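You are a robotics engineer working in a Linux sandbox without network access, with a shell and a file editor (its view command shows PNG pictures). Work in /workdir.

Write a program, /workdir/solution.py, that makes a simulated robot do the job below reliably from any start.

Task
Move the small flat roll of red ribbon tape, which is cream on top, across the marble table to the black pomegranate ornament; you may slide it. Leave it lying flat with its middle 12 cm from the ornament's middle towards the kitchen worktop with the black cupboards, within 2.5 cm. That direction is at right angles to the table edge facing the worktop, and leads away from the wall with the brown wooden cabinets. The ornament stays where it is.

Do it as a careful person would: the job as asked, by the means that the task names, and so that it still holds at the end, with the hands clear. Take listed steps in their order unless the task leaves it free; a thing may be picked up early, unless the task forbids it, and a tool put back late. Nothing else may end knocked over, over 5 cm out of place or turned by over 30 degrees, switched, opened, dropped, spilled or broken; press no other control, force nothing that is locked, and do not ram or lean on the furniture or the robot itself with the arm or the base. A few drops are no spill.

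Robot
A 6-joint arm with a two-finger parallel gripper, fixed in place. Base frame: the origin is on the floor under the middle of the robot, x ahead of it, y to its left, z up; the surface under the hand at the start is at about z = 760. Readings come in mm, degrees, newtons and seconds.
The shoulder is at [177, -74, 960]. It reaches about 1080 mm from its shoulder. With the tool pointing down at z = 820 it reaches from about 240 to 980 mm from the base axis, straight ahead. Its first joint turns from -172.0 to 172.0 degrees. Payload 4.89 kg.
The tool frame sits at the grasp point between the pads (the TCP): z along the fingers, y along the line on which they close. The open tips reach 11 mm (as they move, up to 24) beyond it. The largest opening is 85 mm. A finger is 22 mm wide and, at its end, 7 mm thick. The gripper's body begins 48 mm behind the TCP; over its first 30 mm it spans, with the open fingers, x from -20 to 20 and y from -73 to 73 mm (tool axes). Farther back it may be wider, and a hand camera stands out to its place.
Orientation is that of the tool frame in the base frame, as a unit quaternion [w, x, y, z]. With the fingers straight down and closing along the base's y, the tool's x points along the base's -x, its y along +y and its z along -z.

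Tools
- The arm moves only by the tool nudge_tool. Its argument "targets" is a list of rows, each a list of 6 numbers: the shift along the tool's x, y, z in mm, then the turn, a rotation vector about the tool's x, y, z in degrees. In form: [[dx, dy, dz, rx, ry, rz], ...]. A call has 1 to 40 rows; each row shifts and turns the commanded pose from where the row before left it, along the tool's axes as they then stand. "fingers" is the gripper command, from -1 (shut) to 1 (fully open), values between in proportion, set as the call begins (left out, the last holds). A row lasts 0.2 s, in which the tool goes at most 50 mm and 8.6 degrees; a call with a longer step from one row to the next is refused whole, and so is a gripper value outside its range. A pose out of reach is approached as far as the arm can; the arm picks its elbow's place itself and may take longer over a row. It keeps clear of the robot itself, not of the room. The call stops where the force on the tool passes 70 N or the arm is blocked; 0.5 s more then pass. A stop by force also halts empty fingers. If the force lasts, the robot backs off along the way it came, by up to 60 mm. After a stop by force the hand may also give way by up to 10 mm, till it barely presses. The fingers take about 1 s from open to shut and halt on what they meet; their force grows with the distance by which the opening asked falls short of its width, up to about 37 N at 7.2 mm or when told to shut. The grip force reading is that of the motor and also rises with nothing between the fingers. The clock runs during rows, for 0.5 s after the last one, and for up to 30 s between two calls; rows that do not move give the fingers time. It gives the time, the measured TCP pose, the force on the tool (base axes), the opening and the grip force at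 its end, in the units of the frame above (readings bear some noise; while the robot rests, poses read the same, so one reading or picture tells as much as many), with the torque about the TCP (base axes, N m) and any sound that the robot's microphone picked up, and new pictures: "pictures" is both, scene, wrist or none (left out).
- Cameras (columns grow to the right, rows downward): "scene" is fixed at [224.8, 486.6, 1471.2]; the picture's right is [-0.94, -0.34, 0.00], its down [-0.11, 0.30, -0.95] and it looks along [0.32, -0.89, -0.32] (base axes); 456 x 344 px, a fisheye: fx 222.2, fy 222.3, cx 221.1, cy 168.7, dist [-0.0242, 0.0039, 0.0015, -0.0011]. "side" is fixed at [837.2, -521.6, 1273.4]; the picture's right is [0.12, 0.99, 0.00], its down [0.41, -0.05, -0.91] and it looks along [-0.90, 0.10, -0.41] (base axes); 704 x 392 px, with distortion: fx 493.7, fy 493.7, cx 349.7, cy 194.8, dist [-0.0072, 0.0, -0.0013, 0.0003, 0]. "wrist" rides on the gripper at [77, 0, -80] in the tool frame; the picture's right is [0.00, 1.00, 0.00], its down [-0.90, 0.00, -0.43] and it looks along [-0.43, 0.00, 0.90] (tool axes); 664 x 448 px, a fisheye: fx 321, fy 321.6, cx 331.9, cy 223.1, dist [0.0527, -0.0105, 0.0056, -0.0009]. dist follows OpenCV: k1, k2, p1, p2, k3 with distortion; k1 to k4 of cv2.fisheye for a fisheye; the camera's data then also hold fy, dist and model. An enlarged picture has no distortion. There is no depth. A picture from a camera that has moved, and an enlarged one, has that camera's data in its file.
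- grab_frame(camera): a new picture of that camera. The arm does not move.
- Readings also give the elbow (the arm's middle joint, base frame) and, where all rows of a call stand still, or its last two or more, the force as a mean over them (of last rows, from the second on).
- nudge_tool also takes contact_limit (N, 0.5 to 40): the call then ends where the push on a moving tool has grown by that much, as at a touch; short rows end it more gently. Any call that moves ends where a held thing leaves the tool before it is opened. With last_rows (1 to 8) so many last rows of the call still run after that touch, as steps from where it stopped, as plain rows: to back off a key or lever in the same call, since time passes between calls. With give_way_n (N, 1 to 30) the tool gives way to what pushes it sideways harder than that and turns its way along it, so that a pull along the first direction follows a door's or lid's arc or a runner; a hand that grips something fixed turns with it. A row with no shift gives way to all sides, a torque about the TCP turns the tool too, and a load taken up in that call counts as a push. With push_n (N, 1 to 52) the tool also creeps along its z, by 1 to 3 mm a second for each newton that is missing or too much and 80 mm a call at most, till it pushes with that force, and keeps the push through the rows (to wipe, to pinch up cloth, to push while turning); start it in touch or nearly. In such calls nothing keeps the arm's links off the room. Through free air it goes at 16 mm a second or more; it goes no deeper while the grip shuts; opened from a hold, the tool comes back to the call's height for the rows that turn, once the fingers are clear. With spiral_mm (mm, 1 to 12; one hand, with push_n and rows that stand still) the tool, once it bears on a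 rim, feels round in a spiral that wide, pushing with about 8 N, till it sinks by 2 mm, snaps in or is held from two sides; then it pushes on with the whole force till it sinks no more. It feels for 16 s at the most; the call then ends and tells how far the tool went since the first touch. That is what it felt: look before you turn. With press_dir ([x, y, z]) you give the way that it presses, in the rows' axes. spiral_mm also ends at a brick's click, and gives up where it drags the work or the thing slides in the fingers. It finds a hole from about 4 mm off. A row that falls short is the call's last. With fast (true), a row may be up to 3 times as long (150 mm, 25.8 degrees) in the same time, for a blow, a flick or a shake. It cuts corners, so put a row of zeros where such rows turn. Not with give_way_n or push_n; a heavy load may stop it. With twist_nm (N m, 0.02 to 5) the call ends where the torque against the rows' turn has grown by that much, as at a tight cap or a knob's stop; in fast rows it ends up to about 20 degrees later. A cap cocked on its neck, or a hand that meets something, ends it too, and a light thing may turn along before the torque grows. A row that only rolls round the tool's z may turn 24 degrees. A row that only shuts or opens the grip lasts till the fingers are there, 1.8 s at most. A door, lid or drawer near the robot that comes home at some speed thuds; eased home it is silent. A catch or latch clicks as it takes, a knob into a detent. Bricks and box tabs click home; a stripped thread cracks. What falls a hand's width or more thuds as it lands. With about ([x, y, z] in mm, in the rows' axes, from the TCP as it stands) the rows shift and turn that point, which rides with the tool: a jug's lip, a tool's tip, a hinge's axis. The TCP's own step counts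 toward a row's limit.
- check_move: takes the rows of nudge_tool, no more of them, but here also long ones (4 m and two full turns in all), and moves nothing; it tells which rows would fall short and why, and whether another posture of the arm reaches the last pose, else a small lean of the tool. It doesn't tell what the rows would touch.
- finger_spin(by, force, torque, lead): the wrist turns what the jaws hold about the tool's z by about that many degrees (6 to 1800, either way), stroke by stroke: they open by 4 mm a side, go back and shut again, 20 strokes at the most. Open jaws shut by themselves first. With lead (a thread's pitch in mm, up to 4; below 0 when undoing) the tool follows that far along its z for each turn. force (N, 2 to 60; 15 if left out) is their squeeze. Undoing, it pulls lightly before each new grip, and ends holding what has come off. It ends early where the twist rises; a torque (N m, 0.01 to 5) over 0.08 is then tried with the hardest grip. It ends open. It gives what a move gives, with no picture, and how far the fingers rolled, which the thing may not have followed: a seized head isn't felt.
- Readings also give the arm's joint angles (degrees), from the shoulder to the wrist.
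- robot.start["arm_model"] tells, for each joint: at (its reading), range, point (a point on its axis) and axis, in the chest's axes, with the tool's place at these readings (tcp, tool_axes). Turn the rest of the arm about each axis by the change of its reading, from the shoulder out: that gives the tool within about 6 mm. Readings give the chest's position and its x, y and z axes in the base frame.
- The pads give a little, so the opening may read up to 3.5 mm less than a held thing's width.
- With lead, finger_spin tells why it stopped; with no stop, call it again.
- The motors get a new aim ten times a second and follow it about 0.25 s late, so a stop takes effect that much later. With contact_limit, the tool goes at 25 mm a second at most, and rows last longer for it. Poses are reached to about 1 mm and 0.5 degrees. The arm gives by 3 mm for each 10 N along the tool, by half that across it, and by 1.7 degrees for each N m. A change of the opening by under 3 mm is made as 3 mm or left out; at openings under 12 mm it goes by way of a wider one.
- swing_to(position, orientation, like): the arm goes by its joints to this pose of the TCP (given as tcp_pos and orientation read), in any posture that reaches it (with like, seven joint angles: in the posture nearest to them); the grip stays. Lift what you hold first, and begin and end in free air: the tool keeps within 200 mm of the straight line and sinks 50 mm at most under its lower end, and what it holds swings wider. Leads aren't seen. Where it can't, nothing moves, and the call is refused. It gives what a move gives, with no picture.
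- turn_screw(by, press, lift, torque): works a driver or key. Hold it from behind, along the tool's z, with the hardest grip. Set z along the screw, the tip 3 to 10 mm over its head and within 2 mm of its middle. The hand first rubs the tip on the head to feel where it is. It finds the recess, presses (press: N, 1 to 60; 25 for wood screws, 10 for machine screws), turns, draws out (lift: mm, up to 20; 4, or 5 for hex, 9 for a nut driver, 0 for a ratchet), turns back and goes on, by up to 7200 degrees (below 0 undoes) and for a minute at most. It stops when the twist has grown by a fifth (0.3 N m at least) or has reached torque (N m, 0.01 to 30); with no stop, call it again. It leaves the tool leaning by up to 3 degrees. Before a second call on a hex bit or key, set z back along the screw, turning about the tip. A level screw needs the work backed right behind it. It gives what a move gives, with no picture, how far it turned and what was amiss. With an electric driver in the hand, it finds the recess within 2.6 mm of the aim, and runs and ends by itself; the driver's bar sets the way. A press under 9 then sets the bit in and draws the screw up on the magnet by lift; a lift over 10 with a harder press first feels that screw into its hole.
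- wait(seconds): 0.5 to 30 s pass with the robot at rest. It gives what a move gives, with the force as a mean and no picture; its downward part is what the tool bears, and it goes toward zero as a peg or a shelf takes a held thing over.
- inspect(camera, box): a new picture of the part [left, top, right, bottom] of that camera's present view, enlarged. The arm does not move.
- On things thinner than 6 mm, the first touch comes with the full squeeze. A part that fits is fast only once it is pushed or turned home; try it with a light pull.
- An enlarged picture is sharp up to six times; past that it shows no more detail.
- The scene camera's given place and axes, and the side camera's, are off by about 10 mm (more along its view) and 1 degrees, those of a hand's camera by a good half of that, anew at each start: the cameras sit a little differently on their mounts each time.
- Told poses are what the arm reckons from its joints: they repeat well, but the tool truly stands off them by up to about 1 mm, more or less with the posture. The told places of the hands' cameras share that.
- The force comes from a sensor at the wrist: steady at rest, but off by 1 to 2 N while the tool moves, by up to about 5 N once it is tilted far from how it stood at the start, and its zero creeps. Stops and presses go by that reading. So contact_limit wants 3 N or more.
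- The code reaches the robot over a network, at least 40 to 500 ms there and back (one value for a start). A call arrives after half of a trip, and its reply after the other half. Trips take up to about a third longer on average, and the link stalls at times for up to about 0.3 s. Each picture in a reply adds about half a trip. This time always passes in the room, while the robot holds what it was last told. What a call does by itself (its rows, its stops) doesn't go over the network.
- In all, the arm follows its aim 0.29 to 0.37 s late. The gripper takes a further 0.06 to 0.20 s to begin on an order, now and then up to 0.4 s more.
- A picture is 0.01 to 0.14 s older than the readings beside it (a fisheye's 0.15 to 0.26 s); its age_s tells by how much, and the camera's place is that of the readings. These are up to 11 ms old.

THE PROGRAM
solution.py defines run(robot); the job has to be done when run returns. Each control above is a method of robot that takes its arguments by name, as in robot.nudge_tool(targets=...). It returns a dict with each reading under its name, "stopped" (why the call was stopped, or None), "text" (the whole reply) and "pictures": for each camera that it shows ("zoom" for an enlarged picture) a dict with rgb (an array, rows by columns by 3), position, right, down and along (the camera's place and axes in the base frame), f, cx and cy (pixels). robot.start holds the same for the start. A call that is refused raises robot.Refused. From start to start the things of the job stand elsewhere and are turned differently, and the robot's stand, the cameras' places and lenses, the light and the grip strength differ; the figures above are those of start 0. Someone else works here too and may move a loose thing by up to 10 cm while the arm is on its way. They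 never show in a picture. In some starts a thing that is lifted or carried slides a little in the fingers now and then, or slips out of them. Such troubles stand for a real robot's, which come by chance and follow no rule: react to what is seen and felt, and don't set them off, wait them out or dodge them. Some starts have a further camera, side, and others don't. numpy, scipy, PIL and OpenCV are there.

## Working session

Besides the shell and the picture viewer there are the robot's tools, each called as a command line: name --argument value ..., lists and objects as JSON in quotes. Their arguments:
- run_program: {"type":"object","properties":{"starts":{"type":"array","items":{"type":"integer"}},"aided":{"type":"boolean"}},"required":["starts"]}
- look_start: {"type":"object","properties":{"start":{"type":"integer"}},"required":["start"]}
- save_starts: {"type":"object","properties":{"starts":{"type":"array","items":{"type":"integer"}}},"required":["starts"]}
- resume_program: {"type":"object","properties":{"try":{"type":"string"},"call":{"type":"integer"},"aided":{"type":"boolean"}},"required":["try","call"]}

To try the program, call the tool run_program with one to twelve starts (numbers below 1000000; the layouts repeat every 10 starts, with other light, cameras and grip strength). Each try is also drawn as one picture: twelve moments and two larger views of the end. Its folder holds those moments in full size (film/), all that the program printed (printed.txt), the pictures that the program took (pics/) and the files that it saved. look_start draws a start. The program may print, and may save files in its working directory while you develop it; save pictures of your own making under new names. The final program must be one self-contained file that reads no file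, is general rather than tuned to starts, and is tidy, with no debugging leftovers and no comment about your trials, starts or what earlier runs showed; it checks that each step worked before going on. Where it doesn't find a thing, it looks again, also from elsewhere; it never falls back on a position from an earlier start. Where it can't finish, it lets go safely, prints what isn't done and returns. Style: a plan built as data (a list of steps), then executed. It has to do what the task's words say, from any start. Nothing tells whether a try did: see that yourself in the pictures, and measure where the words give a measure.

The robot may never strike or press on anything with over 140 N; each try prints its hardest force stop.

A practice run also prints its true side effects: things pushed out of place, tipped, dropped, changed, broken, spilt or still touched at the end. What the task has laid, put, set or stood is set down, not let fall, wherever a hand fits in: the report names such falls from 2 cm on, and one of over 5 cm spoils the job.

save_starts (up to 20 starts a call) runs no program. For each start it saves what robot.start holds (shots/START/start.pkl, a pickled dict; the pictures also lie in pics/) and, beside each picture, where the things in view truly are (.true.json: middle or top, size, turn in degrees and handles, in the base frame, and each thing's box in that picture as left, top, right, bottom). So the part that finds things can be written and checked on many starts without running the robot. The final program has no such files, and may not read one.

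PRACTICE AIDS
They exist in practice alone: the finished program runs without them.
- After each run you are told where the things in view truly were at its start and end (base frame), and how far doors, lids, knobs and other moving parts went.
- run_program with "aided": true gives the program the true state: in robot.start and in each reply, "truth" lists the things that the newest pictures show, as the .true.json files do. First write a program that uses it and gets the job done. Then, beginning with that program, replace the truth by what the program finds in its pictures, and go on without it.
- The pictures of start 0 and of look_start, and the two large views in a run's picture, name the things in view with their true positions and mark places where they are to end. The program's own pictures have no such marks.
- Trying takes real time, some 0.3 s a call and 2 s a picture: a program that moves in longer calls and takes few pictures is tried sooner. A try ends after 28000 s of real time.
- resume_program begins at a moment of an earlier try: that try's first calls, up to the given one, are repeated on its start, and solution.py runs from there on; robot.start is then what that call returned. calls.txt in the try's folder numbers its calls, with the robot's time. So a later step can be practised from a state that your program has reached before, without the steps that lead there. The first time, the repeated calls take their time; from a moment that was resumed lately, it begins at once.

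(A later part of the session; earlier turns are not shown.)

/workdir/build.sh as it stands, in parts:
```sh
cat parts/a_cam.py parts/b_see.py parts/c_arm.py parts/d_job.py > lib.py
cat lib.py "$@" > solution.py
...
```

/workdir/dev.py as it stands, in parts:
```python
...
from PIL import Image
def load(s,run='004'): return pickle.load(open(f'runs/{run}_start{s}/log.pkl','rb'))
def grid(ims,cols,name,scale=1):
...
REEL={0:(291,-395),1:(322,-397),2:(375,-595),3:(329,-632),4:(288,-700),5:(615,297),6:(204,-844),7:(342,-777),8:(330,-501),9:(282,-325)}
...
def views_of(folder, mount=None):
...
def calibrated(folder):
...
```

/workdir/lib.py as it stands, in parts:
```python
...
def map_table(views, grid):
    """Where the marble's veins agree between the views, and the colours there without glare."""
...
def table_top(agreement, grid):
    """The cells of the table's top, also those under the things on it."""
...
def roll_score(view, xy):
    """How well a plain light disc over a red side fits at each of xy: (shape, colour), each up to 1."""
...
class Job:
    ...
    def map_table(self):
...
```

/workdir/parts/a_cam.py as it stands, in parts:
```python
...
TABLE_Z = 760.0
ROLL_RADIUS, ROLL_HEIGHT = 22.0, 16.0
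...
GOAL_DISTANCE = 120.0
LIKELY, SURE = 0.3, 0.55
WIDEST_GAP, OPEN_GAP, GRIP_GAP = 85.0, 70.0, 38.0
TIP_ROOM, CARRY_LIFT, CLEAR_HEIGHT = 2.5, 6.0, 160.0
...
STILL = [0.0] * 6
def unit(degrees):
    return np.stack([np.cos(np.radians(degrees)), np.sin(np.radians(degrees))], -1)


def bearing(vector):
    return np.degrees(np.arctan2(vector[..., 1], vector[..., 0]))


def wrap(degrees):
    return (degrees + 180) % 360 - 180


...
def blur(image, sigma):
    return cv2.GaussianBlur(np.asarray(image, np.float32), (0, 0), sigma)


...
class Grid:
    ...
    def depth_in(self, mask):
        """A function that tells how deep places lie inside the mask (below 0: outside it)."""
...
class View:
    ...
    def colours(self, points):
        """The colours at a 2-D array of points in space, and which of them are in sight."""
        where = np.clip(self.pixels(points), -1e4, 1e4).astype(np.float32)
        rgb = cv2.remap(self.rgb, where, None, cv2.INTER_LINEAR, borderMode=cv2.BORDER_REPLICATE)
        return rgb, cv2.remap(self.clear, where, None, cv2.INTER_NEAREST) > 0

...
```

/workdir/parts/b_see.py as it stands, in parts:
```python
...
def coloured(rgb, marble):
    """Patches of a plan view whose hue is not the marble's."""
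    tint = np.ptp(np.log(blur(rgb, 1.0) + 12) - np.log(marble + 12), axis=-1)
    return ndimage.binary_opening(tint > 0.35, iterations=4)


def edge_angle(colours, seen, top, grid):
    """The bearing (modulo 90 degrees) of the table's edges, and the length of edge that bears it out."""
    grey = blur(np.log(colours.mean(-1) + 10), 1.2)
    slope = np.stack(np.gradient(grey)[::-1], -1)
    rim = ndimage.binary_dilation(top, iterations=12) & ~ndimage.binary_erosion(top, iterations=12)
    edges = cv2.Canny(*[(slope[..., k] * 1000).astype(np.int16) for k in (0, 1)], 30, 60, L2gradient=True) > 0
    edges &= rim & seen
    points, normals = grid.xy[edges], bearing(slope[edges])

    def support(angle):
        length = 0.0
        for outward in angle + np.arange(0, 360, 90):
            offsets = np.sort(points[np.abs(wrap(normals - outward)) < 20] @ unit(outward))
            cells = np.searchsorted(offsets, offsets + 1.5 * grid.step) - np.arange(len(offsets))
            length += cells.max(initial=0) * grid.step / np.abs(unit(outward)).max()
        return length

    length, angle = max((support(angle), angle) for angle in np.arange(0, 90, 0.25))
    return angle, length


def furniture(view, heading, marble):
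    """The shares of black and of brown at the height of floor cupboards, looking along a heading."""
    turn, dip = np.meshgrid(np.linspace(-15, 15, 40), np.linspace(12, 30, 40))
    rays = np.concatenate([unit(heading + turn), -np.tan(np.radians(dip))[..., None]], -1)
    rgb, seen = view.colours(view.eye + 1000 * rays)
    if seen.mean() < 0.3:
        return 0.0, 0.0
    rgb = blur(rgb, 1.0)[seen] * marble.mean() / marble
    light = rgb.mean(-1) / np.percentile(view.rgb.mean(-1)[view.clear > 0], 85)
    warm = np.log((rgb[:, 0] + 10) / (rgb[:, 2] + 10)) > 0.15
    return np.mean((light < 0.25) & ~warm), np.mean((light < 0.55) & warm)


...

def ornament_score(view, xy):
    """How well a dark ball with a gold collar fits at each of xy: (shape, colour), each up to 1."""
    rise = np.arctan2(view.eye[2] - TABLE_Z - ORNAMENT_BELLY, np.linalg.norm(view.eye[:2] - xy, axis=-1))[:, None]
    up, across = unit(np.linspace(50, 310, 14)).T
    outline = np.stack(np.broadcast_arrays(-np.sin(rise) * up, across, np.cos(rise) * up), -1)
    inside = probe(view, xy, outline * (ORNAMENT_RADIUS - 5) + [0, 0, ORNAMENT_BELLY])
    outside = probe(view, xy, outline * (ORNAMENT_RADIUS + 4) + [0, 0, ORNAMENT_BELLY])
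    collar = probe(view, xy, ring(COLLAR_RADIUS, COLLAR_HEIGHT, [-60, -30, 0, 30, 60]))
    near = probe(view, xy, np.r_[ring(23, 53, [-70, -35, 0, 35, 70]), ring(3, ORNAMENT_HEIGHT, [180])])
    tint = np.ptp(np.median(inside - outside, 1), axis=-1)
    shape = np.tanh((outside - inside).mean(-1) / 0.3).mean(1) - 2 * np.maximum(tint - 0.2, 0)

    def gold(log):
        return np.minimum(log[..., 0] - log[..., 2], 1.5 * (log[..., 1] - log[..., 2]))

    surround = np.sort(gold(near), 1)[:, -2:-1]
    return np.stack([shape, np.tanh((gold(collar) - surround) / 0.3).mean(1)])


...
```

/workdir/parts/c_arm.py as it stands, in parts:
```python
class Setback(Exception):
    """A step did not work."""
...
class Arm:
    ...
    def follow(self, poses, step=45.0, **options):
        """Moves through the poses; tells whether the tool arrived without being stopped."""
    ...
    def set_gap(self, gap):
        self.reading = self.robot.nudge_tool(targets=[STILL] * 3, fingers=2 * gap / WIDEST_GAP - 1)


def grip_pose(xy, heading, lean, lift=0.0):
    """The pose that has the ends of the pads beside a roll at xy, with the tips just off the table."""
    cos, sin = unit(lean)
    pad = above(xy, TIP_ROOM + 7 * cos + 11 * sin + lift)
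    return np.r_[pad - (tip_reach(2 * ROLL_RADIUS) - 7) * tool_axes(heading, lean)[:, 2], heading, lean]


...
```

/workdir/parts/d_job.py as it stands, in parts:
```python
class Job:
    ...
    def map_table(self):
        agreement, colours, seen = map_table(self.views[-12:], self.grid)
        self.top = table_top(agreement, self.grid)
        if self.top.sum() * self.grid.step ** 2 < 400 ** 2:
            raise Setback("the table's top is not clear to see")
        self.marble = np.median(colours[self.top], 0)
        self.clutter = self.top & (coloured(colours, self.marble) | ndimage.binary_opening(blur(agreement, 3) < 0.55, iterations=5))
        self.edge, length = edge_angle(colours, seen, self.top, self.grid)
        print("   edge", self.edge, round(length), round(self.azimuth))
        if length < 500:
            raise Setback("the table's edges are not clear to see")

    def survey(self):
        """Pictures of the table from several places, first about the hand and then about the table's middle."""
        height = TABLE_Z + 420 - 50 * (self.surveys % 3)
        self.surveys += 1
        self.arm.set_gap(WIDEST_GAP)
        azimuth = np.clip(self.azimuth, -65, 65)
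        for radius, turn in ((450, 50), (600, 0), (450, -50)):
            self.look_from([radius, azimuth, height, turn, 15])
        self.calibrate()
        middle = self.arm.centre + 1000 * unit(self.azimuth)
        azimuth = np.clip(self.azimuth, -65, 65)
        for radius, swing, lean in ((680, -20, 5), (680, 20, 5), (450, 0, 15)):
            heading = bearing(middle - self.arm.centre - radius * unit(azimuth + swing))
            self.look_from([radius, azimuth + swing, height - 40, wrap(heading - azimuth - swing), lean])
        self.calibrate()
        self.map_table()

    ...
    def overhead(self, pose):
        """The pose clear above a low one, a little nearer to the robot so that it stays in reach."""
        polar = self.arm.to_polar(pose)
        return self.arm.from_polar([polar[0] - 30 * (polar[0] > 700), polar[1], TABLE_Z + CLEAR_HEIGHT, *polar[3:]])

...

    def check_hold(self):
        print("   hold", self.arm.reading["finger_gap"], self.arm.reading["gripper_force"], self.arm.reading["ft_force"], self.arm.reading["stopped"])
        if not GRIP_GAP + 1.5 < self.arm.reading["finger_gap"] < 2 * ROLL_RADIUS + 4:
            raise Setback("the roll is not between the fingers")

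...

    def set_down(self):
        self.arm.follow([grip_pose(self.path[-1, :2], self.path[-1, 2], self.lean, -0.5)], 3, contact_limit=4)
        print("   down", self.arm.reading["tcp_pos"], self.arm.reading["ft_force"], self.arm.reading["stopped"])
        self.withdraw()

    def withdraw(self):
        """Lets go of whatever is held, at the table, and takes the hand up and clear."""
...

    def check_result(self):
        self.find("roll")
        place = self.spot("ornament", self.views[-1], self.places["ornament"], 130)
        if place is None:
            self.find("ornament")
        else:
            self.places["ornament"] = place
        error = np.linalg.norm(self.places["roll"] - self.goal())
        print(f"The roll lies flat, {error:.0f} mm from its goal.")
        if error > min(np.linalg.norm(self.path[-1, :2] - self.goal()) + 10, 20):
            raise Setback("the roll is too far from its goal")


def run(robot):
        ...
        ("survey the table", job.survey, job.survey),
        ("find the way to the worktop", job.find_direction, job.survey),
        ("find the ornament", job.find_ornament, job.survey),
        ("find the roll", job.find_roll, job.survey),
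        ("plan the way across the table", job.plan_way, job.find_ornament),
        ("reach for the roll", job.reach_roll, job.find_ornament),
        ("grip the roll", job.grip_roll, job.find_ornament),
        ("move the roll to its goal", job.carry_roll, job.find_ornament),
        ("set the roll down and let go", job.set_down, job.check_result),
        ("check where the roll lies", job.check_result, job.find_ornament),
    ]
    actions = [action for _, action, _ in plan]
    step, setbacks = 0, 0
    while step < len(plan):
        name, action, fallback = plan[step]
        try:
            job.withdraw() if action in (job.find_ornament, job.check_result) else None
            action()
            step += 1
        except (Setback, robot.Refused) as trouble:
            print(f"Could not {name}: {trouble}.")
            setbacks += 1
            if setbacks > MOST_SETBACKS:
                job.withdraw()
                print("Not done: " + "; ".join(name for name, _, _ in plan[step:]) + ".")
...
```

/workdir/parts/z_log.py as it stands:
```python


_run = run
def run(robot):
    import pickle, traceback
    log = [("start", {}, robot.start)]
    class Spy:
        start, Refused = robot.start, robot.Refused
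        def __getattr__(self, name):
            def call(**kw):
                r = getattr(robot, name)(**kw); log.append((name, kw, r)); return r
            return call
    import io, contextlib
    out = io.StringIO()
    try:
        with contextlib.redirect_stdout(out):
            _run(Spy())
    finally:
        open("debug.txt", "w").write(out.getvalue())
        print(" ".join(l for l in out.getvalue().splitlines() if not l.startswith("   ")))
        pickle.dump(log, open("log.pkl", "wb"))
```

View /workdir/pics/a.png

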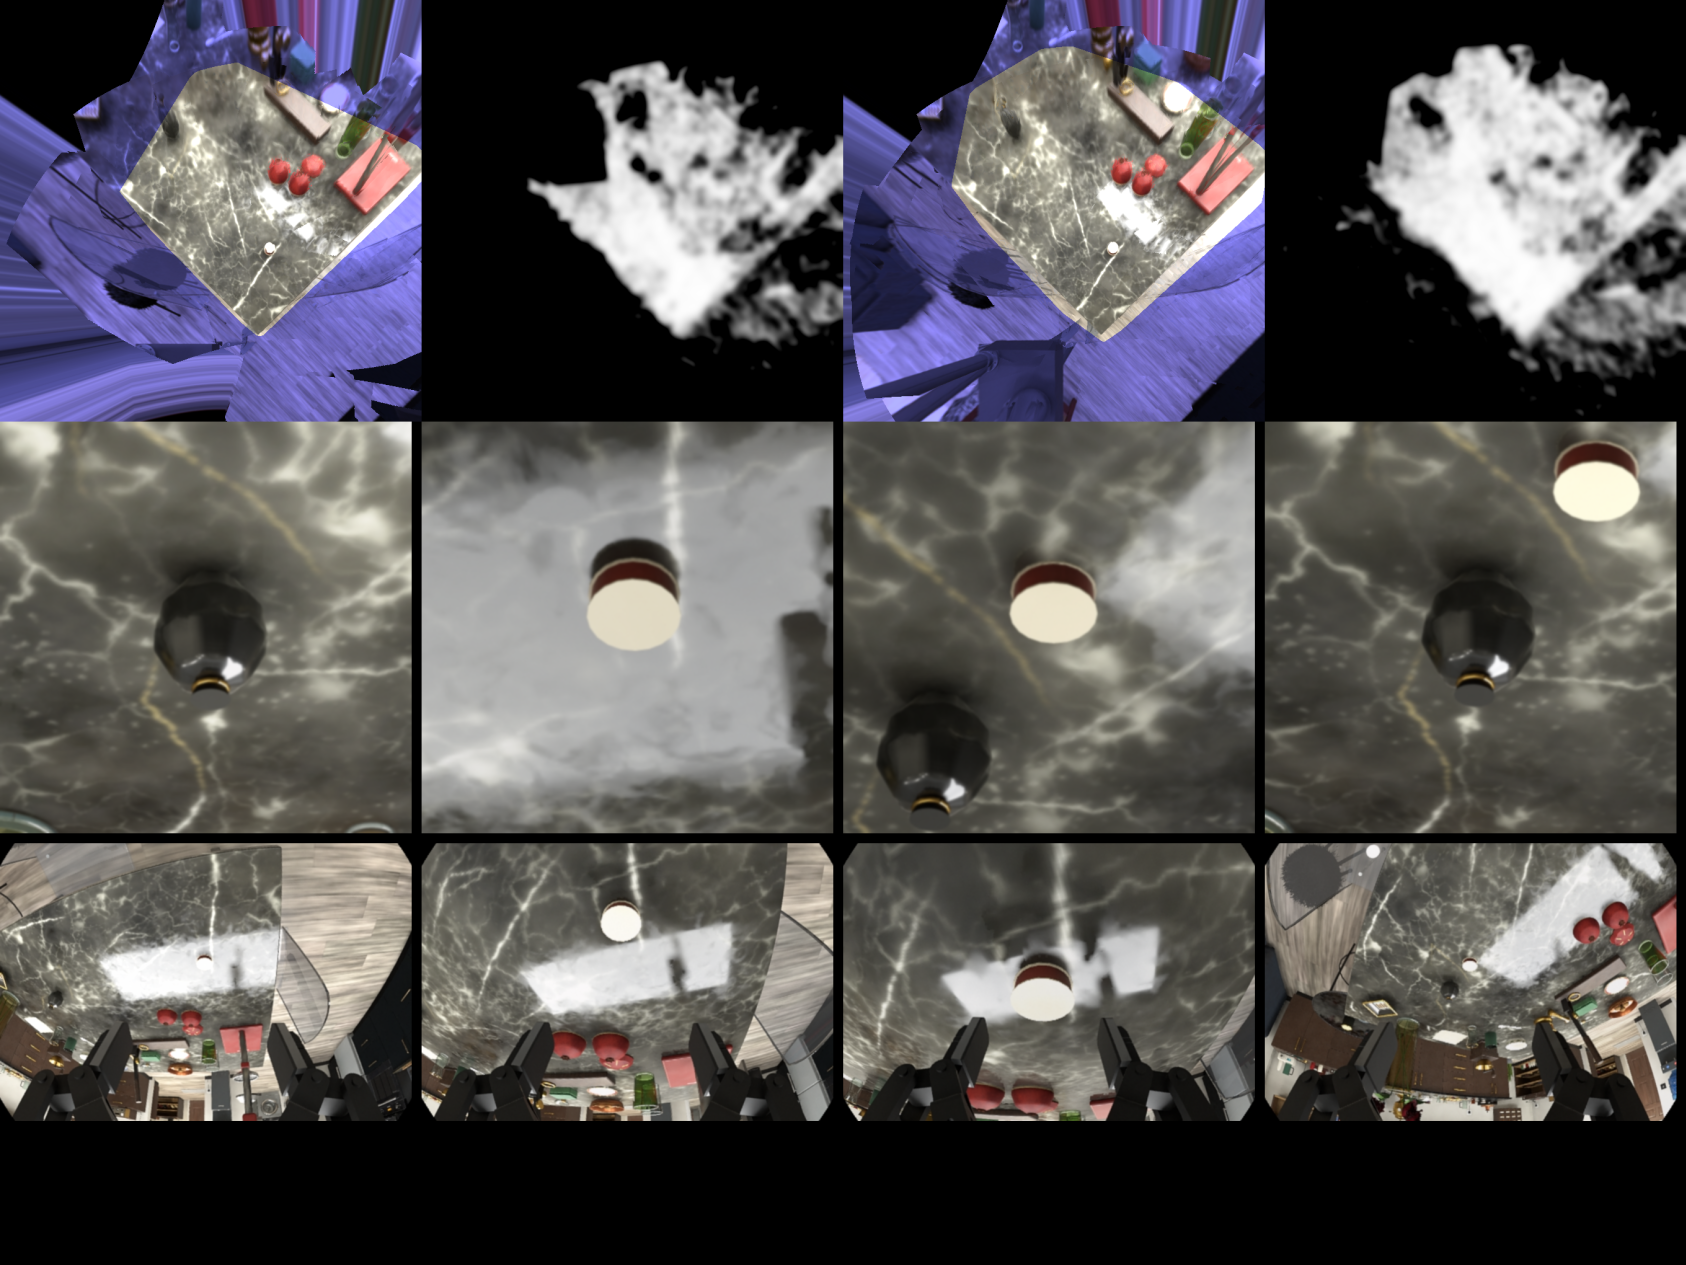

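View /workdir/runs/006_start2/film.png

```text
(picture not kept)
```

```bash
cd /workdir; python - <<'E'
s=open('parts/b_see.py').read()
i=s.index('def edge_angle('); j=s.index('def furniture(')
s=s[:i]+'''def table_edges(colours, seen, top, grid):
    """The four square-set lines that best fit the top's outline, each as (outward bearing, offset, length seen)."""
    slope = np.stack(np.gradient(blur(np.log(colours.mean(-1) + 10), 1.2))[::-1], -1)
    steps = cv2.Canny(*[(slope[..., k] * 1000).astype(np.int16) for k in (0, 1)], 30, 60, L2gradient=True) > 0
    inland = grid.depth_in(top)(grid.xy)
    steps &= seen & (inland > -40) & (inland < 110)
    points, normals = grid.xy[steps], bearing(slope[steps])

    def best_line(outward):
        offsets = np.sort(np.r_[points[np.abs(wrap(normals - outward)) < 20] @ unit(outward), 0.0])
        cells = np.searchsorted(offsets, offsets + 1.5 * grid.step) - np.arange(len(offsets))
        return outward, offsets[np.argmax(cells)], cells.max() * grid.step

    frames = np.array([[best_line(angle + turn) for turn in (0, 90, 180, 270)] for angle in np.arange(0, 90, 0.25)])
    return frames[np.argmax(frames[..., 2].sum(1))]


'''+s[j:]
open('parts/b_see.py','w').write(s)
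s=open('parts/d_job.py').read()
i=s.index('        self.marble = np.median'); j=s.index('    def survey(')
s=s[:i]+'''        edges = table_edges(colours, seen, self.top, self.grid)
        print("   edge", edges.round(1).tolist(), round(self.azimuth))
        if edges[:, 2].max() < LONG_EDGE:
            raise Setback("the table's edges are not clear to see")
        for outward, offset, _ in edges[edges[:, 2] >= LONG_EDGE]:
            self.top &= self.grid.xy @ unit(outward) < offset
        self.edge = edges[0, 0]
        self.marble = np.median(colours[self.top], 0)
        hidden = ndimage.binary_opening(blur(agreement, 3) < 0.55, iterations=5)
        self.clutter = self.top & (coloured(colours, self.marble) | hidden)

'''+s[j:]
i=s.index('    def set_down('); j=s.index('    def check_result(')
s=s[:i]+'''    def let_go(self):
        """If the hand is at the table: sets down what it holds, opens, and rises clear."""
        pose = self.arm.pose()
        if pose[2] < TABLE_Z + CLEAR_HEIGHT - 30:
            pose[2] = grip_pose(pose[:2], *pose[3:])[2]
            if self.holds_roll():
                self.arm.follow([pose - [0, 0, 1, 0, 0]], 3, contact_limit=4)
                print("   down", self.arm.reading["tcp_pos"], self.arm.reading["ft_force"], self.arm.reading["stopped"])
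            self.arm.set_gap(OPEN_GAP)
            pose[2] = max(self.arm.pose()[2], pose[2] + 80)
            self.arm.follow([pose, self.overhead(pose)], 30)
        if self.arm.pose()[2] < TABLE_Z + CLEAR_HEIGHT - 30:
            raise Setback("the hand did not come clear of the table")
        self.arm.set_gap(WIDEST_GAP)

'''+s[j:]
i=s.index('    def check_hold('); j=s.index('    def let_go(')
s=s[:i]+'''    def holds_roll(self):
        print("   hold", self.arm.reading["tcp_pos"], self.arm.reading["finger_gap"], self.arm.reading["gripper_force"], self.arm.reading["ft_force"], self.arm.reading["stopped"])
        return GRIP_GAP + 1.5 < self.arm.reading["finger_gap"] < 2 * ROLL_RADIUS + 4

    def grip_roll(self):
        self.arm.set_gap(GRIP_GAP)
        if not self.holds_roll():
            raise Setback("the roll is not between the fingers")

    def carry_roll(self):
        arrived = self.arm.follow([grip_pose(row[:2], row[2], self.lean, CARRY_LIFT) for row in self.path], 30)
        self.places["roll"] = self.arm.pose()[:2]
        if not self.holds_roll():
            raise Setback("the roll slipped out of the fingers")
        if not arrived:
            raise Setback(f"the hand stopped short ({self.arm.reading['stopped']})")

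'''+s[j:]
s=s.replace('job.set_down, job.check_result','job.let_go, job.let_go').replace('job.withdraw()','job.let_go()')
open('parts/d_job.py','w').write(s)
s=open('parts/a_cam.py').read()
s=s.replace("LIKELY, SURE =","LONG_EDGE = 400.0\nLIKELY, SURE =")
open('parts/a_cam.py','w').write(s)
s=open('parts/c_arm.py').read()
s=s.replace('''        self.reading = self.robot.nudge_tool(targets=[STILL] * 3, fingers=2 * gap / WIDEST_GAP - 1)''','''        if abs(self.reading["finger_gap"] - gap) > 2:
            self.reading = self.robot.nudge_tool(targets=[STILL] * 3, fingers=2 * gap / WIDEST_GAP - 1)''')
open('parts/c_arm.py','w').write(s)
E
sh build.sh parts/z_log.py
cat > rep.py <<'E'
import sys,glob,pickle,numpy as np
from dev import *
ORN={0:(98,-776),1:(52,-850),2:(-16,-1058),5:(900,-547),6:(83,-861),8:(82,-750),9:(210,-960)}
for f in sorted(glob.glob(f'runs/{sys.argv[1]}_start*'),key=lambda f:int(f.split('start')[1])):
    s=int(f.split('start')[1]); L=pickle.load(open(f+'/log.pkl','rb')); D=open(f+'/debug.txt').read().splitlines()
    sp=[l.split() for l in D if l.startswith('   spot')]
    import re
    sc={n:[re.findall(r'(\d\.\d+) \[',l) for l in D if l.startswith('   spot '+n)] for n in ('roll','ornament')}
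    ed=[eval(l[8:l.rindex(']')+1]) for l in D if l.startswith('   edge')]
    print(s,'edge',[(e[0][0],[int(x[2]) for x in e]) for e in ed],'roll',' '.join('/'.join(x) for x in sc['roll']),'orn',' '.join('/'.join(x) for x in sc['ornament']),'aim',[l.split()[1] for l in D if l.startswith('   aim')],'lean',[l.split()[1] for l in D if l.startswith('   path')])
E
```

```text
(no output)
```

run_program --starts '[0,1,3,4,5,6,7,8,9,12,14,19]' --aided true

```text
start 0: the program ran to its end; ended at 147 s after 100 calls; force stops 1, the hardest at 70 N; side effects: none; picture: runs/007_start0/film.png
truly, at the start (base frame, mm): ribbon reel middle [291.0, -395.0, 768.0], turned 46.0 degrees; marble table top [164.0, -967.0, 760.0], turned 45.0 degrees; rose middle [-346.0, -1142.0, 985.0], turned 83.0 degrees; rose middle [-280.0, -1183.0, 986.0], turned 53.0 degrees
truly, at the end (base frame, mm): ribbon reel middle [184.0, -694.0, 768.0], turned 45.0 degrees; marble table top [164.0, -967.0, 760.0], turned 45.0 degrees; pomegranate ornament middle [98.0, -776.0, 798.0], turned 45.0 degrees
truly, parts that move: pomegranate press lever turns from 0 (shut) to 115 (open) degrees: -0 at the start, -0 to -0 on the way, -0 at the end; pomegranate press ram slides from 0 (shut) to 55 (open) mm: 0 at the start, 0 to 0 on the way, 0 at the end
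Could not reach for the roll: the arm did not get to [ 695. -634.  920.]. Could not reach for the roll: the roll is no longer where it was seen. The roll lies flat, 2 mm from its goal. Done.

start 1: the program ran to its end; ended at 93 s after 57 calls; force stops 0; side effects: none; picture: runs/007_start1/film.png
truly, at the start (base frame, mm): ribbon reel middle [322.0, -397.0, 768.0], turned 52.0 degrees; marble table top [129.0, -1073.0, 760.0], turned 45.0 degrees
truly, at the end (base frame, mm): ribbon reel middle [136.0, -770.0, 768.0], turned 51.0 degrees; marble table top [129.0, -1073.0, 760.0], turned 45.0 degrees; pomegranate ornament middle [52.0, -850.0, 798.0], turned 45.0 degrees
truly, parts that move: pomegranate press lever turns from 0 (shut) to 115 (open) degrees: -0 at the start, -0 to -0 on the way, -0 at the end; pomegranate press ram slides from 0 (shut) to 55 (open) mm: 0 at the start, 0 to 0 on the way, 0 at the end
The roll lies flat, 3 mm from its goal. Done.

start 3: the program crashed; ended at 45 s after 31 calls; force stops 0; side effects: none; picture: runs/007_start3/film.png
truly, at the start (base frame, mm): ribbon reel middle [329.0, -632.0, 768.0], turned -102.0 degrees; marble table top [164.0, -1038.0, 760.0], turned 45.0 degrees
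truly, at the end (base frame, mm): ribbon reel middle [329.0, -632.0, 768.0], turned -102.0 degrees
truly, parts that move: pomegranate press lever turns from 0 (shut) to 115 (open) degrees: -0 at the start, -0 to -0 on the way, -0 at the end; pomegranate press ram slides from 0 (shut) to 55 (open) mm: 0 at the start, 0 to 0 on the way, 0 at the end
  return _methods._mean(a, axis=axis, dtype=dtype,
  ret = um.true_divide(

Traceback (most recent call last):
  File "solution.py", line 797, in run
    _run(Spy())
    ~~~~^^^^^^^
  File "solution.py", line 770, in run
    action()
    ~~~~~~^^
  File "solution.py", line 663, in find_ornament
    self.find("ornament")
    ~~~~~~~~~^^^^^^^^^^^^
  File "solution.py", line 590, in find
    for xy in leads():
              ~~~~~^^
  File "solution.py", line 587, in leads
    yield from [xy for _, xy in candidates(SCORES[name], views, self.grid.xy[::2, ::2][area[::2, ::2]], 3)]
                                ~~~~~~~~~~^^^^^^^^^^^^^^^^^^^^^^^^^^^^^^^^^^^^^^^^^^^^^^^^^^^^^^^^^^^^^^^^
  File "solution.py", line 324, in candidates
    scores, found = fit(score, views, xy), []
                    ~~~^^^^^^^^^^^^^^^^^^
  File "solution.py", line 316, in fit
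    cues = np.array([np.concatenate([score(view, chunk) for chunk in chunks], 1) for view in views])
                                     ~~~~~^^^^^^^^^^^^^
  File "solution.py", line 296, in ornament_score
    inside = probe(view, xy, outline * (ORNAMENT_RADIUS - 5) + [0, 0, ORNAMENT_BELLY])
  File "solution.py", line 265, in probe
    rgb, seen = view.colours(above(flat, model[..., 2:]))
                ~~~~~~~~~~~~^^^^^^^^^^^^^^^^^^^^^^^^^^^^^
  File "solution.py", line 127, in colours
    rgb = cv2.remap(self.rgb, where, None, cv2.INTER_LINEAR, borderMode=cv2.BORDER_REPLICATE)
cv2.error: OpenCV(4.12.0) /io/opencv/modules/imgproc/src/imgwarp.cpp:1703: error: (-215:Assertion failed) !_map1.empty() in function 'remap'

start 4: the program ran to its end; ended at 97 s after 57 calls; force stops 0; side effects: none; picture: runs/007_start4/film.png
truly, at the start (base frame, mm): ribbon reel middle [288.0, -700.0, 768.0], turned 112.0 degrees; marble table top [129.0, -1002.0, 760.0], turned 45.0 degrees
truly, at the end (base frame, mm): ribbon reel middle [63.0, -908.0, 768.0], turned 113.0 degrees; marble table top [129.0, -1002.0, 760.0], turned 45.0 degrees
truly, parts that move: pomegranate press lever turns from 0 (shut) to 115 (open) degrees: -0 at the start, -0 to -0 on the way, -0 at the end; pomegranate press ram slides from 0 (shut) to 55 (open) mm: 0 at the start, 0 to 0 on the way, 0 at the end; nut cracker lever turns from 0 (shut) to 75 (open) degrees: -0 at the start, -0 to -0 on the way, -0 at the end
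The roll lies flat, 3 mm from its goal. Done.

start 5: the program ran to its end; ended at 129 s after 102 calls; force stops 0; side effects: none; picture: runs/007_start5/film.png
truly, at the start (base frame, mm): ribbon reel middle [615.0, 297.0, 768.0], turned -48.0 degrees; marble table top [950.0, -217.0, 760.0], turned 90.0 degrees
truly, at the end (base frame, mm): ribbon reel middle [615.0, 297.0, 768.0], turned -48.0 degrees; marble table top [950.0, -217.0, 760.0], turned 90.0 degrees
Could not plan the way across the table: the roll or its goal is out of reach. Could not plan the way across the table: the roll or its goal is out of reach. Could not plan the way across the table: the roll or its goal is out of reach. Could not plan the way across the table: the roll or its goal is out of reach. Could not plan the way across the table: the roll or its goal is out of reach. Could not plan the way across the table: the roll or its goal is out of reach. Could not plan the way across the table: the roll or its goal is out of reach. Could not plan the way across the table: the roll or its goal is out of reach. Could not plan the way across the table: the roll or its goal is out of reach. Not done: plan the way across the table; reach for the roll; grip the roll; move the roll to its goal; set the roll down and let go; check where the roll lies.

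start 6: the program ran to its end; ended at 121 s after 74 calls; force stops 0; side effects: none; picture: runs/007_start6/film.png
truly, at the start (base frame, mm): ribbon reel middle [204.0, -844.0, 768.0], turned 121.0 degrees; marble table top [235.0, -1038.0, 760.0], turned 45.0 degrees
truly, at the end (base frame, mm): ribbon reel middle [168.0, -780.0, 768.0], turned 117.0 degrees; marble table top [235.0, -1038.0, 760.0], turned 45.0 degrees; pomegranate ornament middle [83.0, -861.0, 798.0], turned 45.0 degrees
truly, parts that move: pomegranate press lever turns from 0 (shut) to 115 (open) degrees: -0 at the start, -0 to -0 on the way, -0 at the end; nut cracker lever turns from 0 (shut) to 75 (open) degrees: -0 at the start, -0 to -0 on the way, -0 at the end
Could not reach for the roll: the roll is no longer where it was seen. The roll lies flat, 2 mm from its goal. Done.

start 7: the program ran to its end; ended at 112 s after 74 calls; force stops 0; side effects: none; picture: runs/007_start7/film.png
truly, at the start (base frame, mm): ribbon reel middle [342.0, -777.0, 768.0], turned 148.0 degrees; marble table top [164.0, -1038.0, 760.0], turned 45.0 degrees
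truly, at the end (base frame, mm): ribbon reel middle [98.0, -782.0, 768.0], turned 117.0 degrees; marble table top [164.0, -1038.0, 760.0], turned 45.0 degrees; pomegranate ornament middle [14.0, -864.0, 798.0], turned 45.0 degrees
truly, parts that move: pomegranate press lever turns from 0 (shut) to 115 (open) degrees: -0 at the start, -0 to -0 on the way, -0 at the end; pomegranate press ram slides from 0 (shut) to 55 (open) mm: 0 at the start, 0 to 0 on the way, 0 at the end; nut cracker lever turns from 0 (shut) to 75 (open) degrees: -0 at the start, -0 to -0 on the way, -0 at the end
Could not reach for the roll: the roll is no longer where it was seen. The roll lies flat, 1 mm from its goal. Done.

start 8: the program ran to its end; ended at 205 s after 132 calls; force stops 0; side effects: none; picture: runs/007_start8/film.png
truly, at the start (base frame, mm): ribbon reel middle [330.0, -501.0, 768.0], turned 128.0 degrees; marble table top [129.0, -1002.0, 760.0], turned 45.0 degrees
truly, at the end (base frame, mm): ribbon reel middle [168.0, -668.0, 768.0], turned 129.0 degrees; marble table top [129.0, -1002.0, 760.0], turned 45.0 degrees; pomegranate ornament middle [82.0, -750.0, 798.0], turned 45.0 degrees
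truly, parts that move: pomegranate press lever turns from 0 (shut) to 115 (open) degrees: -0 at the start, -0 to -0 on the way, -0 at the end; pomegranate press ram slides from 0 (shut) to 55 (open) mm: 0 at the start, 0 to 0 on the way, 0 at the end
Could not survey the table: too little of the marble is in sight. Could not survey the table: too little of the marble is in sight. Could not find the ornament: the ornament is not to be seen. The roll lies flat, 2 mm from its goal. Done.

start 9: the program ran to its end; ended at 131 s after 74 calls; force stops 0; side effects: none; picture: runs/007_start9/film.png
truly, at the start (base frame, mm): ribbon reel middle [282.0, -325.0, 768.0], turned -76.0 degrees; pomegranate ornament middle [210.0, -960.0, 798.0], turned 45.0 degrees; rose middle [-310.0, -1177.0, 985.0], turned 83.0 degrees; rose middle [-245.0, -1219.0, 986.0], turned 53.0 degrees
truly, at the end (base frame, mm): ribbon reel middle [295.0, -879.0, 768.0], turned -67.0 degrees
truly, parts that move: pomegranate press ram slides from 0 (shut) to 55 (open) mm: 0 at the start, 0 to 0 on the way, 0 at the end; pomegranate press lever turns from 0 (shut) to 115 (open) degrees: -0 at the start, -0 to -0 on the way, -0 at the end; nut cracker lever turns from 0 (shut) to 75 (open) degrees: -0 at the start, -0 to -0 on the way, -0 at the end
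Could not reach for the roll: the roll is no longer where it was seen. The roll lies flat, 2 mm from its goal. Done.

start 12: the program ran to its end; ended at 114 s after 57 calls; force stops 0; side effects: none; picture: runs/007_start12/film.png
truly, at the start (base frame, mm): ribbon reel middle [375.0, -595.0, 768.0], turned 72.0 degrees; marble table top [200.0, -1073.0, 760.0], turned 45.0 degrees
truly, at the end (base frame, mm): ribbon reel middle [67.0, -974.0, 768.0], turned 43.0 degrees; marble table top [200.0, -1073.0, 760.0], turned 45.0 degrees
truly, parts that move: pomegranate press lever turns from 0 (shut) to 115 (open) degrees: -0 at the start, -0 to -0 on the way, -0 at the end; nut cracker lever turns from 0 (shut) to 75 (open) degrees: -0 at the start, -0 to -0 on the way, -0 at the end
The roll lies flat, 1 mm from its goal. Done.

start 14: the program ran to its end; ended at 114 s after 57 calls; force stops 0; side effects: none; picture: runs/007_start14/film.png
truly, at the start (base frame, mm): ribbon reel middle [288.0, -700.0, 768.0], turned 112.0 degrees; marble table top [129.0, -1002.0, 760.0], turned 45.0 degrees; pomegranate half middle [421.0, -781.0, 780.0], turned 45.0 degrees
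truly, at the end (base frame, mm): ribbon reel middle [62.0, -906.0, 768.0], turned 113.0 degrees; marble table top [129.0, -1002.0, 760.0], turned 45.0 degrees
truly, parts that move: pomegranate press lever turns from 0 (shut) to 115 (open) degrees: -0 at the start, -0 to -0 on the way, -0 at the end; pomegranate press ram slides from 0 (shut) to 55 (open) mm: 0 at the start, 0 to 0 on the way, 0 at the end; nut cracker lever turns from 0 (shut) to 75 (open) degrees: -0 at the start, -0 to -0 on the way, -0 at the end
The roll lies flat, 1 mm from its goal. Done.

start 19: the program ran to its end; ended at 100 s after 58 calls; force stops 0; side effects: none; picture: runs/007_start19/film.png
truly, at the start (base frame, mm): ribbon reel middle [282.0, -325.0, 768.0], turned -76.0 degrees; marble table top [200.0, -1002.0, 760.0], turned 45.0 degrees; square dish middle [-341.0, -1065.0, 774.0], turned 3.0 degrees; rose middle [-310.0, -1177.0, 985.0], turned 83.0 degrees
truly, at the end (base frame, mm): ribbon reel middle [297.0, -879.0, 768.0], turned -76.0 degrees; marble table top [200.0, -1002.0, 760.0], turned 45.0 degrees; pomegranate half middle [410.0, -827.0, 780.0], turned 45.0 degrees
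truly, parts that move: pomegranate press lever turns from 0 (shut) to 115 (open) degrees: -0 at the start, -0 to -0 on the way, -0 at the end; pomegranate press ram slides from 0 (shut) to 55 (open) mm: 0 at the start, 0 to 0 on the way, 0 at the end; nut cracker lever turns from 0 (shut) to 75 (open) degrees: -0 at the start, -0 to -0 on the way, -0 at the end
The roll lies flat, 3 mm from its goal. Done.
```

```bash
cd /workdir; python rep.py 007
```

```text
0 edge [(45.0, [875, 522, 292, 150]), (45.0, [1260, 622, 357, 270])] roll 0.44/0.55 0.47/0.54 0.42/0.51 0.42/0.48 0.41/0.44 0.41/0.41 0.33/0.39 0.69/0.97 0.87/0.98 0.62/0.83 orn 0.77/0.82 0.78/0.89 0.82/0.92 0.8/0.92 aim ['0.37', '0.0', '0.39', '0.78'] lean ['18', '0', '0']
1 edge [(45.0, [782, 385, 325, 205]), (45.0, [1072, 655, 352, 202])] roll 0.9/0.97 0.9/0.94 orn 0.71/0.9 0.76/0.89 aim ['0.53', '0.85'] lean ['0']
3 edge [(45.0, [797, 382, 265, 455]), (45.0, [1087, 640, 257, 625])] roll  orn  aim [] lean []
4 edge [(45.0, [732, 332, 310, 102]), (45.0, [1130, 690, 355, 165])] roll 0.58/0.84 0.72/0.97 orn 0.78/0.85 0.74/0.82 aim ['0.62', '0.79'] lean ['0']
5 edge [(0.2, [180, 377, 712, 210]), (0.2, [162, 510, 770, 237])] roll 0.71/0.85 0.7/0.83 0.7/0.83 0.7/0.82 0.69/0.83 0.7/0.83 0.72/0.83 0.71/0.83 0.7/0.83 orn 0.8/0.68 0.8/0.65 0.82/0.63 0.86/0.64 0.84/0.63 0.82/0.64 0.86/0.63 0.8/0.64 0.82/0.64 aim [] lean []
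6 edge [(45.0, [1052, 580, 242, 165]), (45.0, [1172, 645, 285, 170])] roll 0.66/0.83 0.86/0.95 0.78/0.86 orn 0.8/0.88 0.84/0.89 0.86/0.89 aim ['0.63', '0.03', '0.73', '0.79'] lean ['0', '0']
7 edge [(45.0, [840, 672, 260, 142]), (45.0, [1152, 750, 317, 197])] roll 0.72/0.87 0.65/0.79 0.81/0.88 orn 0.86/0.92 0.78/0.82 0.81/0.87 aim ['0.76', '0.0', '0.75', '0.67'] lean ['10', '0']
8 edge [(45.0, [642, 165, 485, 92]), (45.0, [605, 437, 625, 190]), (45.0, [337, 560, 110, 235]), (45.0, [1262, 602, 272, 205])] roll 0.83/0.86 0.86/0.89 orn 0.63/0.54 0.36/0.26 0.36/0.22 0.41/0.35 0.42/0.41 0.38/0.35 0.37/0.39 0.37/0.25 0.33/0.28 0.8/0.95 0.86/0.91 aim ['0.48', '0.78'] lean ['0']
9 edge [(45.0, [910, 825, 220, 175]), (45.0, [1342, 1032, 320, 310])] roll 0.95/0.97 0.97/0.96 0.85/0.92 orn 0.81/0.86 0.83/0.85 0.84/0.86 aim ['0.65', '0.0', '0.59', '0.85'] lean ['0', '0']
12 edge [(45.0, [677, 637, 142, 152]), (45.0, [1030, 802, 287, 195])] roll 0.74/0.86 0.8/0.94 orn 0.79/0.9 0.8/0.89 aim ['0.77', '0.85'] lean ['18']
14 edge [(45.0, [857, 345, 307, 307]), (45.0, [1425, 632, 300, 292])] roll 0.48/0.79 0.81/0.97 orn 0.75/0.83 0.78/0.82 aim ['0.74', '0.69'] lean ['0']
19 edge [(45.0, [1107, 477, 317, 262]), (45.0, [1315, 640, 265, 197])] roll 0.91/0.97 0.65/0.85 orn 0.72/0.86 0.68/0.87 aim ['0.46', '0.78'] lean ['0']
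```

```bash
cd /workdir; head -32 runs/007_start8/debug.txt | cut -c1-170; head -16 runs/007_start0/debug.txt | cut -c1-170; python - <<'E'
from dev import *
from lib import *
ims=[]
V,g,s=calibrated('runs/007_start0'); Z=[v for v in V if v.kind=='zoom']; W=[v for v in V if v.kind=='wrist']
print([np.round(roll_score(w,np.array([REEL[0]],float))[:,0],2).tolist() for w in W[:12]])
ims+=[Z[1].rgb]
L=pickle.load(open('runs/007_start0/log.pkl','rb'))
for n,kw,r in L:
    if r['stopped']: print(r['text'])
ag,col,seen=map_table(W[:11],g); top=table_top(ag,g); im=col*1.4; im[~top]*=[.5,.5,1]; ims+=[im]
V,g,s=calibrated('runs/007_start5'); Z=[v for v in V if v.kind=='zoom']; ims+=[Z[0].rgb]
V=views_of('runs/007_start8'); Z=[v for v in V if v.kind=='zoom']; ims+=[Z[0].rgb]; ims+=[v.rgb for v in V[:4]]
grid(ims,4,'a.png',0.6)
E
```

```text
   calib 19 9 [ 1.3  1.3  0.6 -0.2  0.1  0.4]
Could not survey the table: too little of the marble is in sight.
   calib 14 5 [16.5 -1.7  9.8  0.3 -1.4  0. ]
Could not survey the table: too little of the marble is in sight.
   calib 157 65 [-1.4 -2.4 -4.8 -0.7  0.4  0.2]
   calib 473 269 [ 4.2 -0.5 -0.7 -0.3 -0.1  0. ]
   edge [[45.0, 62.6, 642.5], [135.0, -999.2, 165.0], [225.0, -55.5, 485.0], [315.0, 1032.8, 92.5]] -64
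   room [1.33 0.06 0.01 0.15]
   calib 383 298 [ 4.2 -1.3 -0.7 -0.4 -0.2  0.1]
   edge [[45.0, 64.1, 605.0], [135.0, -312.5, 437.5], [225.0, -55.2, 625.0], [315.0, 307.2, 190.0]] -73
   spot ornament 0.63 [ 350. -425.] 0.54 [ 350.1 -428.5]
   spot ornament 0.36 [ 636. -699.] 0.26 [ 634. -701.]
   spot ornament 0.36 [ 618. -605.] 0.22 [ 620.7 -609.3]
   spot ornament 0.41 [ 831. -870.] 0.35 [ 830.4 -866.4]
   spot ornament 0.42 [ 555. -817.] 0.41 [ 559.2 -818. ]
   spot ornament 0.38 [ 610. -701.] 0.35 [ 610.8 -702.1]
   spot ornament 0.37 [ 716. -955.] 0.39 [ 716.3 -956.2]
   spot ornament 0.37 [ 615. -725.] 0.25 [ 612.5 -722.5]
   spot ornament 0.33 [ 552. -715.] 0.28 [ 559.4 -717.4]
Could not find the ornament: the ornament is not to be seen.
   calib 1744 1044 [ 3.2 -1.4 -1.2 -0.3 -0.1  0.2]
   calib 1868 1259 [ 4.1 -0.4 -0.9 -0.3 -0.1  0. ]
   edge [[45.0, 57.1, 337.5], [135.0, -311.7, 560.0], [225.0, -0.6, 110.0], [315.0, 1503.2, 235.0]] -75
   room [1.34 0.07 0.01 0.16]
   calib 1863 1287 [ 3.7 -0.4 -0.9 -0.3 -0.1  0. ]
   edge [[45.0, 54.8, 1262.5], [135.0, -313.0, 602.5], [225.0, -21.2, 272.5], [315.0, 1502.7, 205.0]] -74
   spot ornament 0.8 [  82. -751.] 0.95 [  82.9 -753.4]
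   spot roll 0.83 [ 331. -500.] 0.86 [ 331.9 -500.1]
   path 0 [ 332. -500.  270.] [ 168. -669.  270.] 8
   aim 0.48 [ 331.5 -499.8]
   aim 0.78 [ 331.  -500.7]
   hold [331.1, -500.9, 784.8] 42.8 19.2 [0.1, 0.3, 0.8] None
   calib 95 89 [-0.6  4.8  0.3 -0.2  0.1 -0.2]
   calib 807 668 [-0.5  5.3  1.  -0.1  0.1 -0.3]
   edge [[45.0, 101.9, 875.0], [135.0, -314.0, 522.5], [225.0, -73.6, 292.5], [315.0, 324.6, 150.0]] -77
   room [1.37 0.04 0.   0.13]
   calib 1661 1282 [-0.5  4.9  1.  -0.2  0.1 -0.3]
   edge [[45.0, 101.5, 1260.0], [135.0, -314.6, 622.5], [225.0, -73.2, 357.5], [315.0, 307.6, 270.0]] -76
   spot ornament 0.77 [  97. -779.] 0.82 [  97.2 -780.3]
   spot roll 0.44 [ 718. -658.] 0.55 [ 720.1 -656.4]
   path 18 [ 720. -656.  345.] [ 182. -695.  285.] 29
Could not reach for the roll: the arm did not get to [ 695. -634.  920.].
   spot ornament 0.78 [  98. -777.] 0.89 [  99.3 -779.4]
   spot roll 0.47 [ 719. -659.] 0.54 [ 721.2 -657.5]
   spot roll 0.42 [ 632. -747.] 0.51 [ 632.5 -746.6]
   spot roll 0.42 [ 629. -746.] 0.48 [ 631. -747.]
   spot roll 0.41 [ 721. -653.] 0.44 [ 723.3 -653.8]
   spot roll 0.41 [ 723. -656.] 0.41 [ 725.1 -654.6]
[[nan, nan], [0.949999988079071, -0.009999999776482582], [nan, nan], [0.9700000286102295, -0.10999999940395355], [nan, nan], [0.9399999976158142, 0.550000011920929], [0.9599999785423279, -0.09000000357627869], [nan, nan], [nan, nan], [nan, nan], [nan, nan], [nan, nan]]
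time: 75.8
tcp_pos: [685.5, -627.3, 932.4]
orientation: [0.155, 0.142, 0.977, -0.026]
ft_force: [-2.4, 5.0, 1.3]
torque: [-0.22, -0.19, -0.24]
finger_gap: 85.5
gripper_force: 0.0
joint angles: [-56.9, 51.0, 0.0, 52.2, 117.4, 78.6, -39.0]
elbow: [246.2, -273.0, 1227.2]
joints allow a turn about the tool's z of: [210.0, -130.0]
chest position: [-0.0, 0.2, 959.9]
chest axes: [[1.0, 0.0001, 0.0001], [-0.0001, 1.0, -0.0002], [-0.0001, 0.0002, 1.0]]
stops so far: 1, the hardest at 70 N
stopped in row 9: the force on the tool passed its limit at 70 N (the readings are from after the stop); the commanded pose is now the measured one
time: 137.6
tcp_pos: [184.7, -694.5, 784.2]
orientation: [-0.001, 0.706, 0.708, 0.0]
ft_force: [-0.1, -0.3, 0.1]
torque: [0.02, -0.04, 0.02]
finger_gap: 43.2
gripper_force: 18.1
joint angles: [-90.8, 42.7, 0.0, 86.2, 128.8, 90.0, -0.9]
elbow: [62.9, -287.9, 1272.8]
joints allow a turn about the tool's z of: [170.0, -170.0]
chest position: [0.1, -0.0, 959.9]
chest axes: [[1.0, 0.0, 0.0], [0.0, 1.0, 0.0], [0.0, 0.0, 1.0]]
stops so far: 1, the hardest at 70 N
stopped in row 4: the force on the tool changed by as much as was asked; the commanded pose now lies on the row's line, as far along as the tool got
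```

View /workdir/pics/a.png

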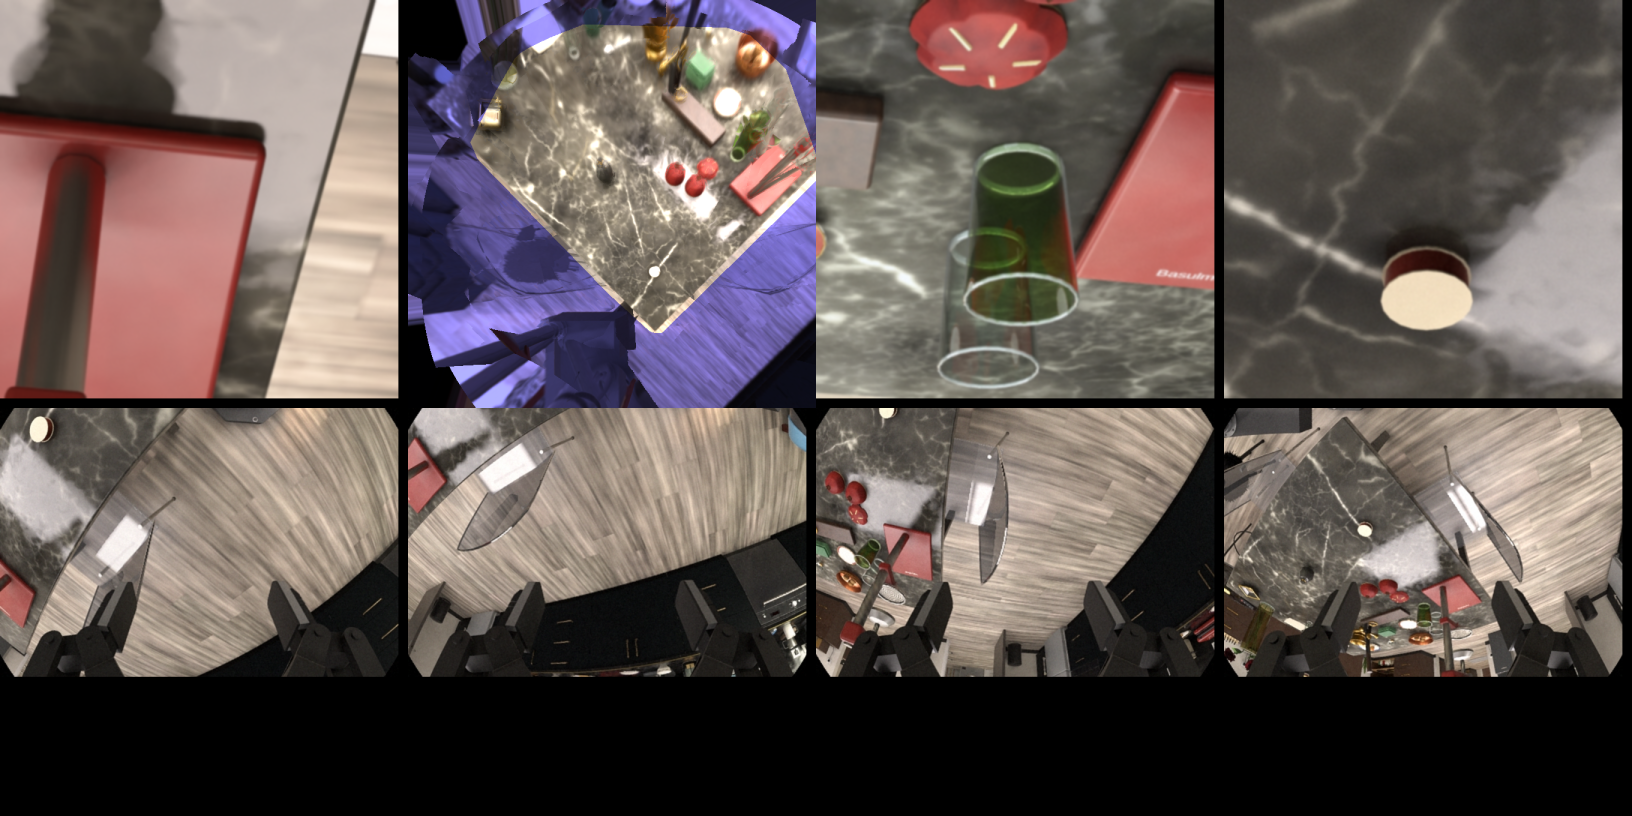

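```bash
cd /workdir; cat > moves.py <<'E'
import sys,glob,pickle,numpy as np
for f in sorted(glob.glob(f'runs/{sys.argv[1]}_start*'),key=lambda f:int(f.split('start')[1])):
    L=pickle.load(open(f+'/log.pkl','rb')); last={}; tcp=None; held=False
    for i,(n,kw,r) in enumerate(L):
        if 'tcp_pos' in r:
            tcp=r['tcp_pos']; tm=r['time']; held|=r['finger_gap']<50
        for t in r.get('truth') or []:
            if 'centre' in t and t['name'] in('ribbon reel','pomegranate ornament'):
                c=np.array(t['centre'])
                if t['name'] in last and np.linalg.norm(c-last[t['name']])>4 and not (held and t['name']=='ribbon reel'): print(f,i,tm,t['name'],last[t['name']],c,'tcp',tcp)
                last[t['name']]=c
E
python moves.py 007
```

```text
runs/007_start0 70 107.8 ribbon reel [ 291. -395.  768.] [ 272. -455.  768.] tcp [291.3, -394.9, 809.0]
runs/007_start6 44 81.3 ribbon reel [ 204. -844.  768.] [ 179. -772.  768.] tcp [203.9, -844.7, 809.4]
runs/007_start7 44 73.7 ribbon reel [ 342. -777.  768.] [ 393. -729.  768.] tcp [341.0, -775.9, 810.7]
runs/007_start9 44 83.4 ribbon reel [ 282. -325.  768.] [ 238. -357.  768.] tcp [281.5, -324.0, 808.8]
```

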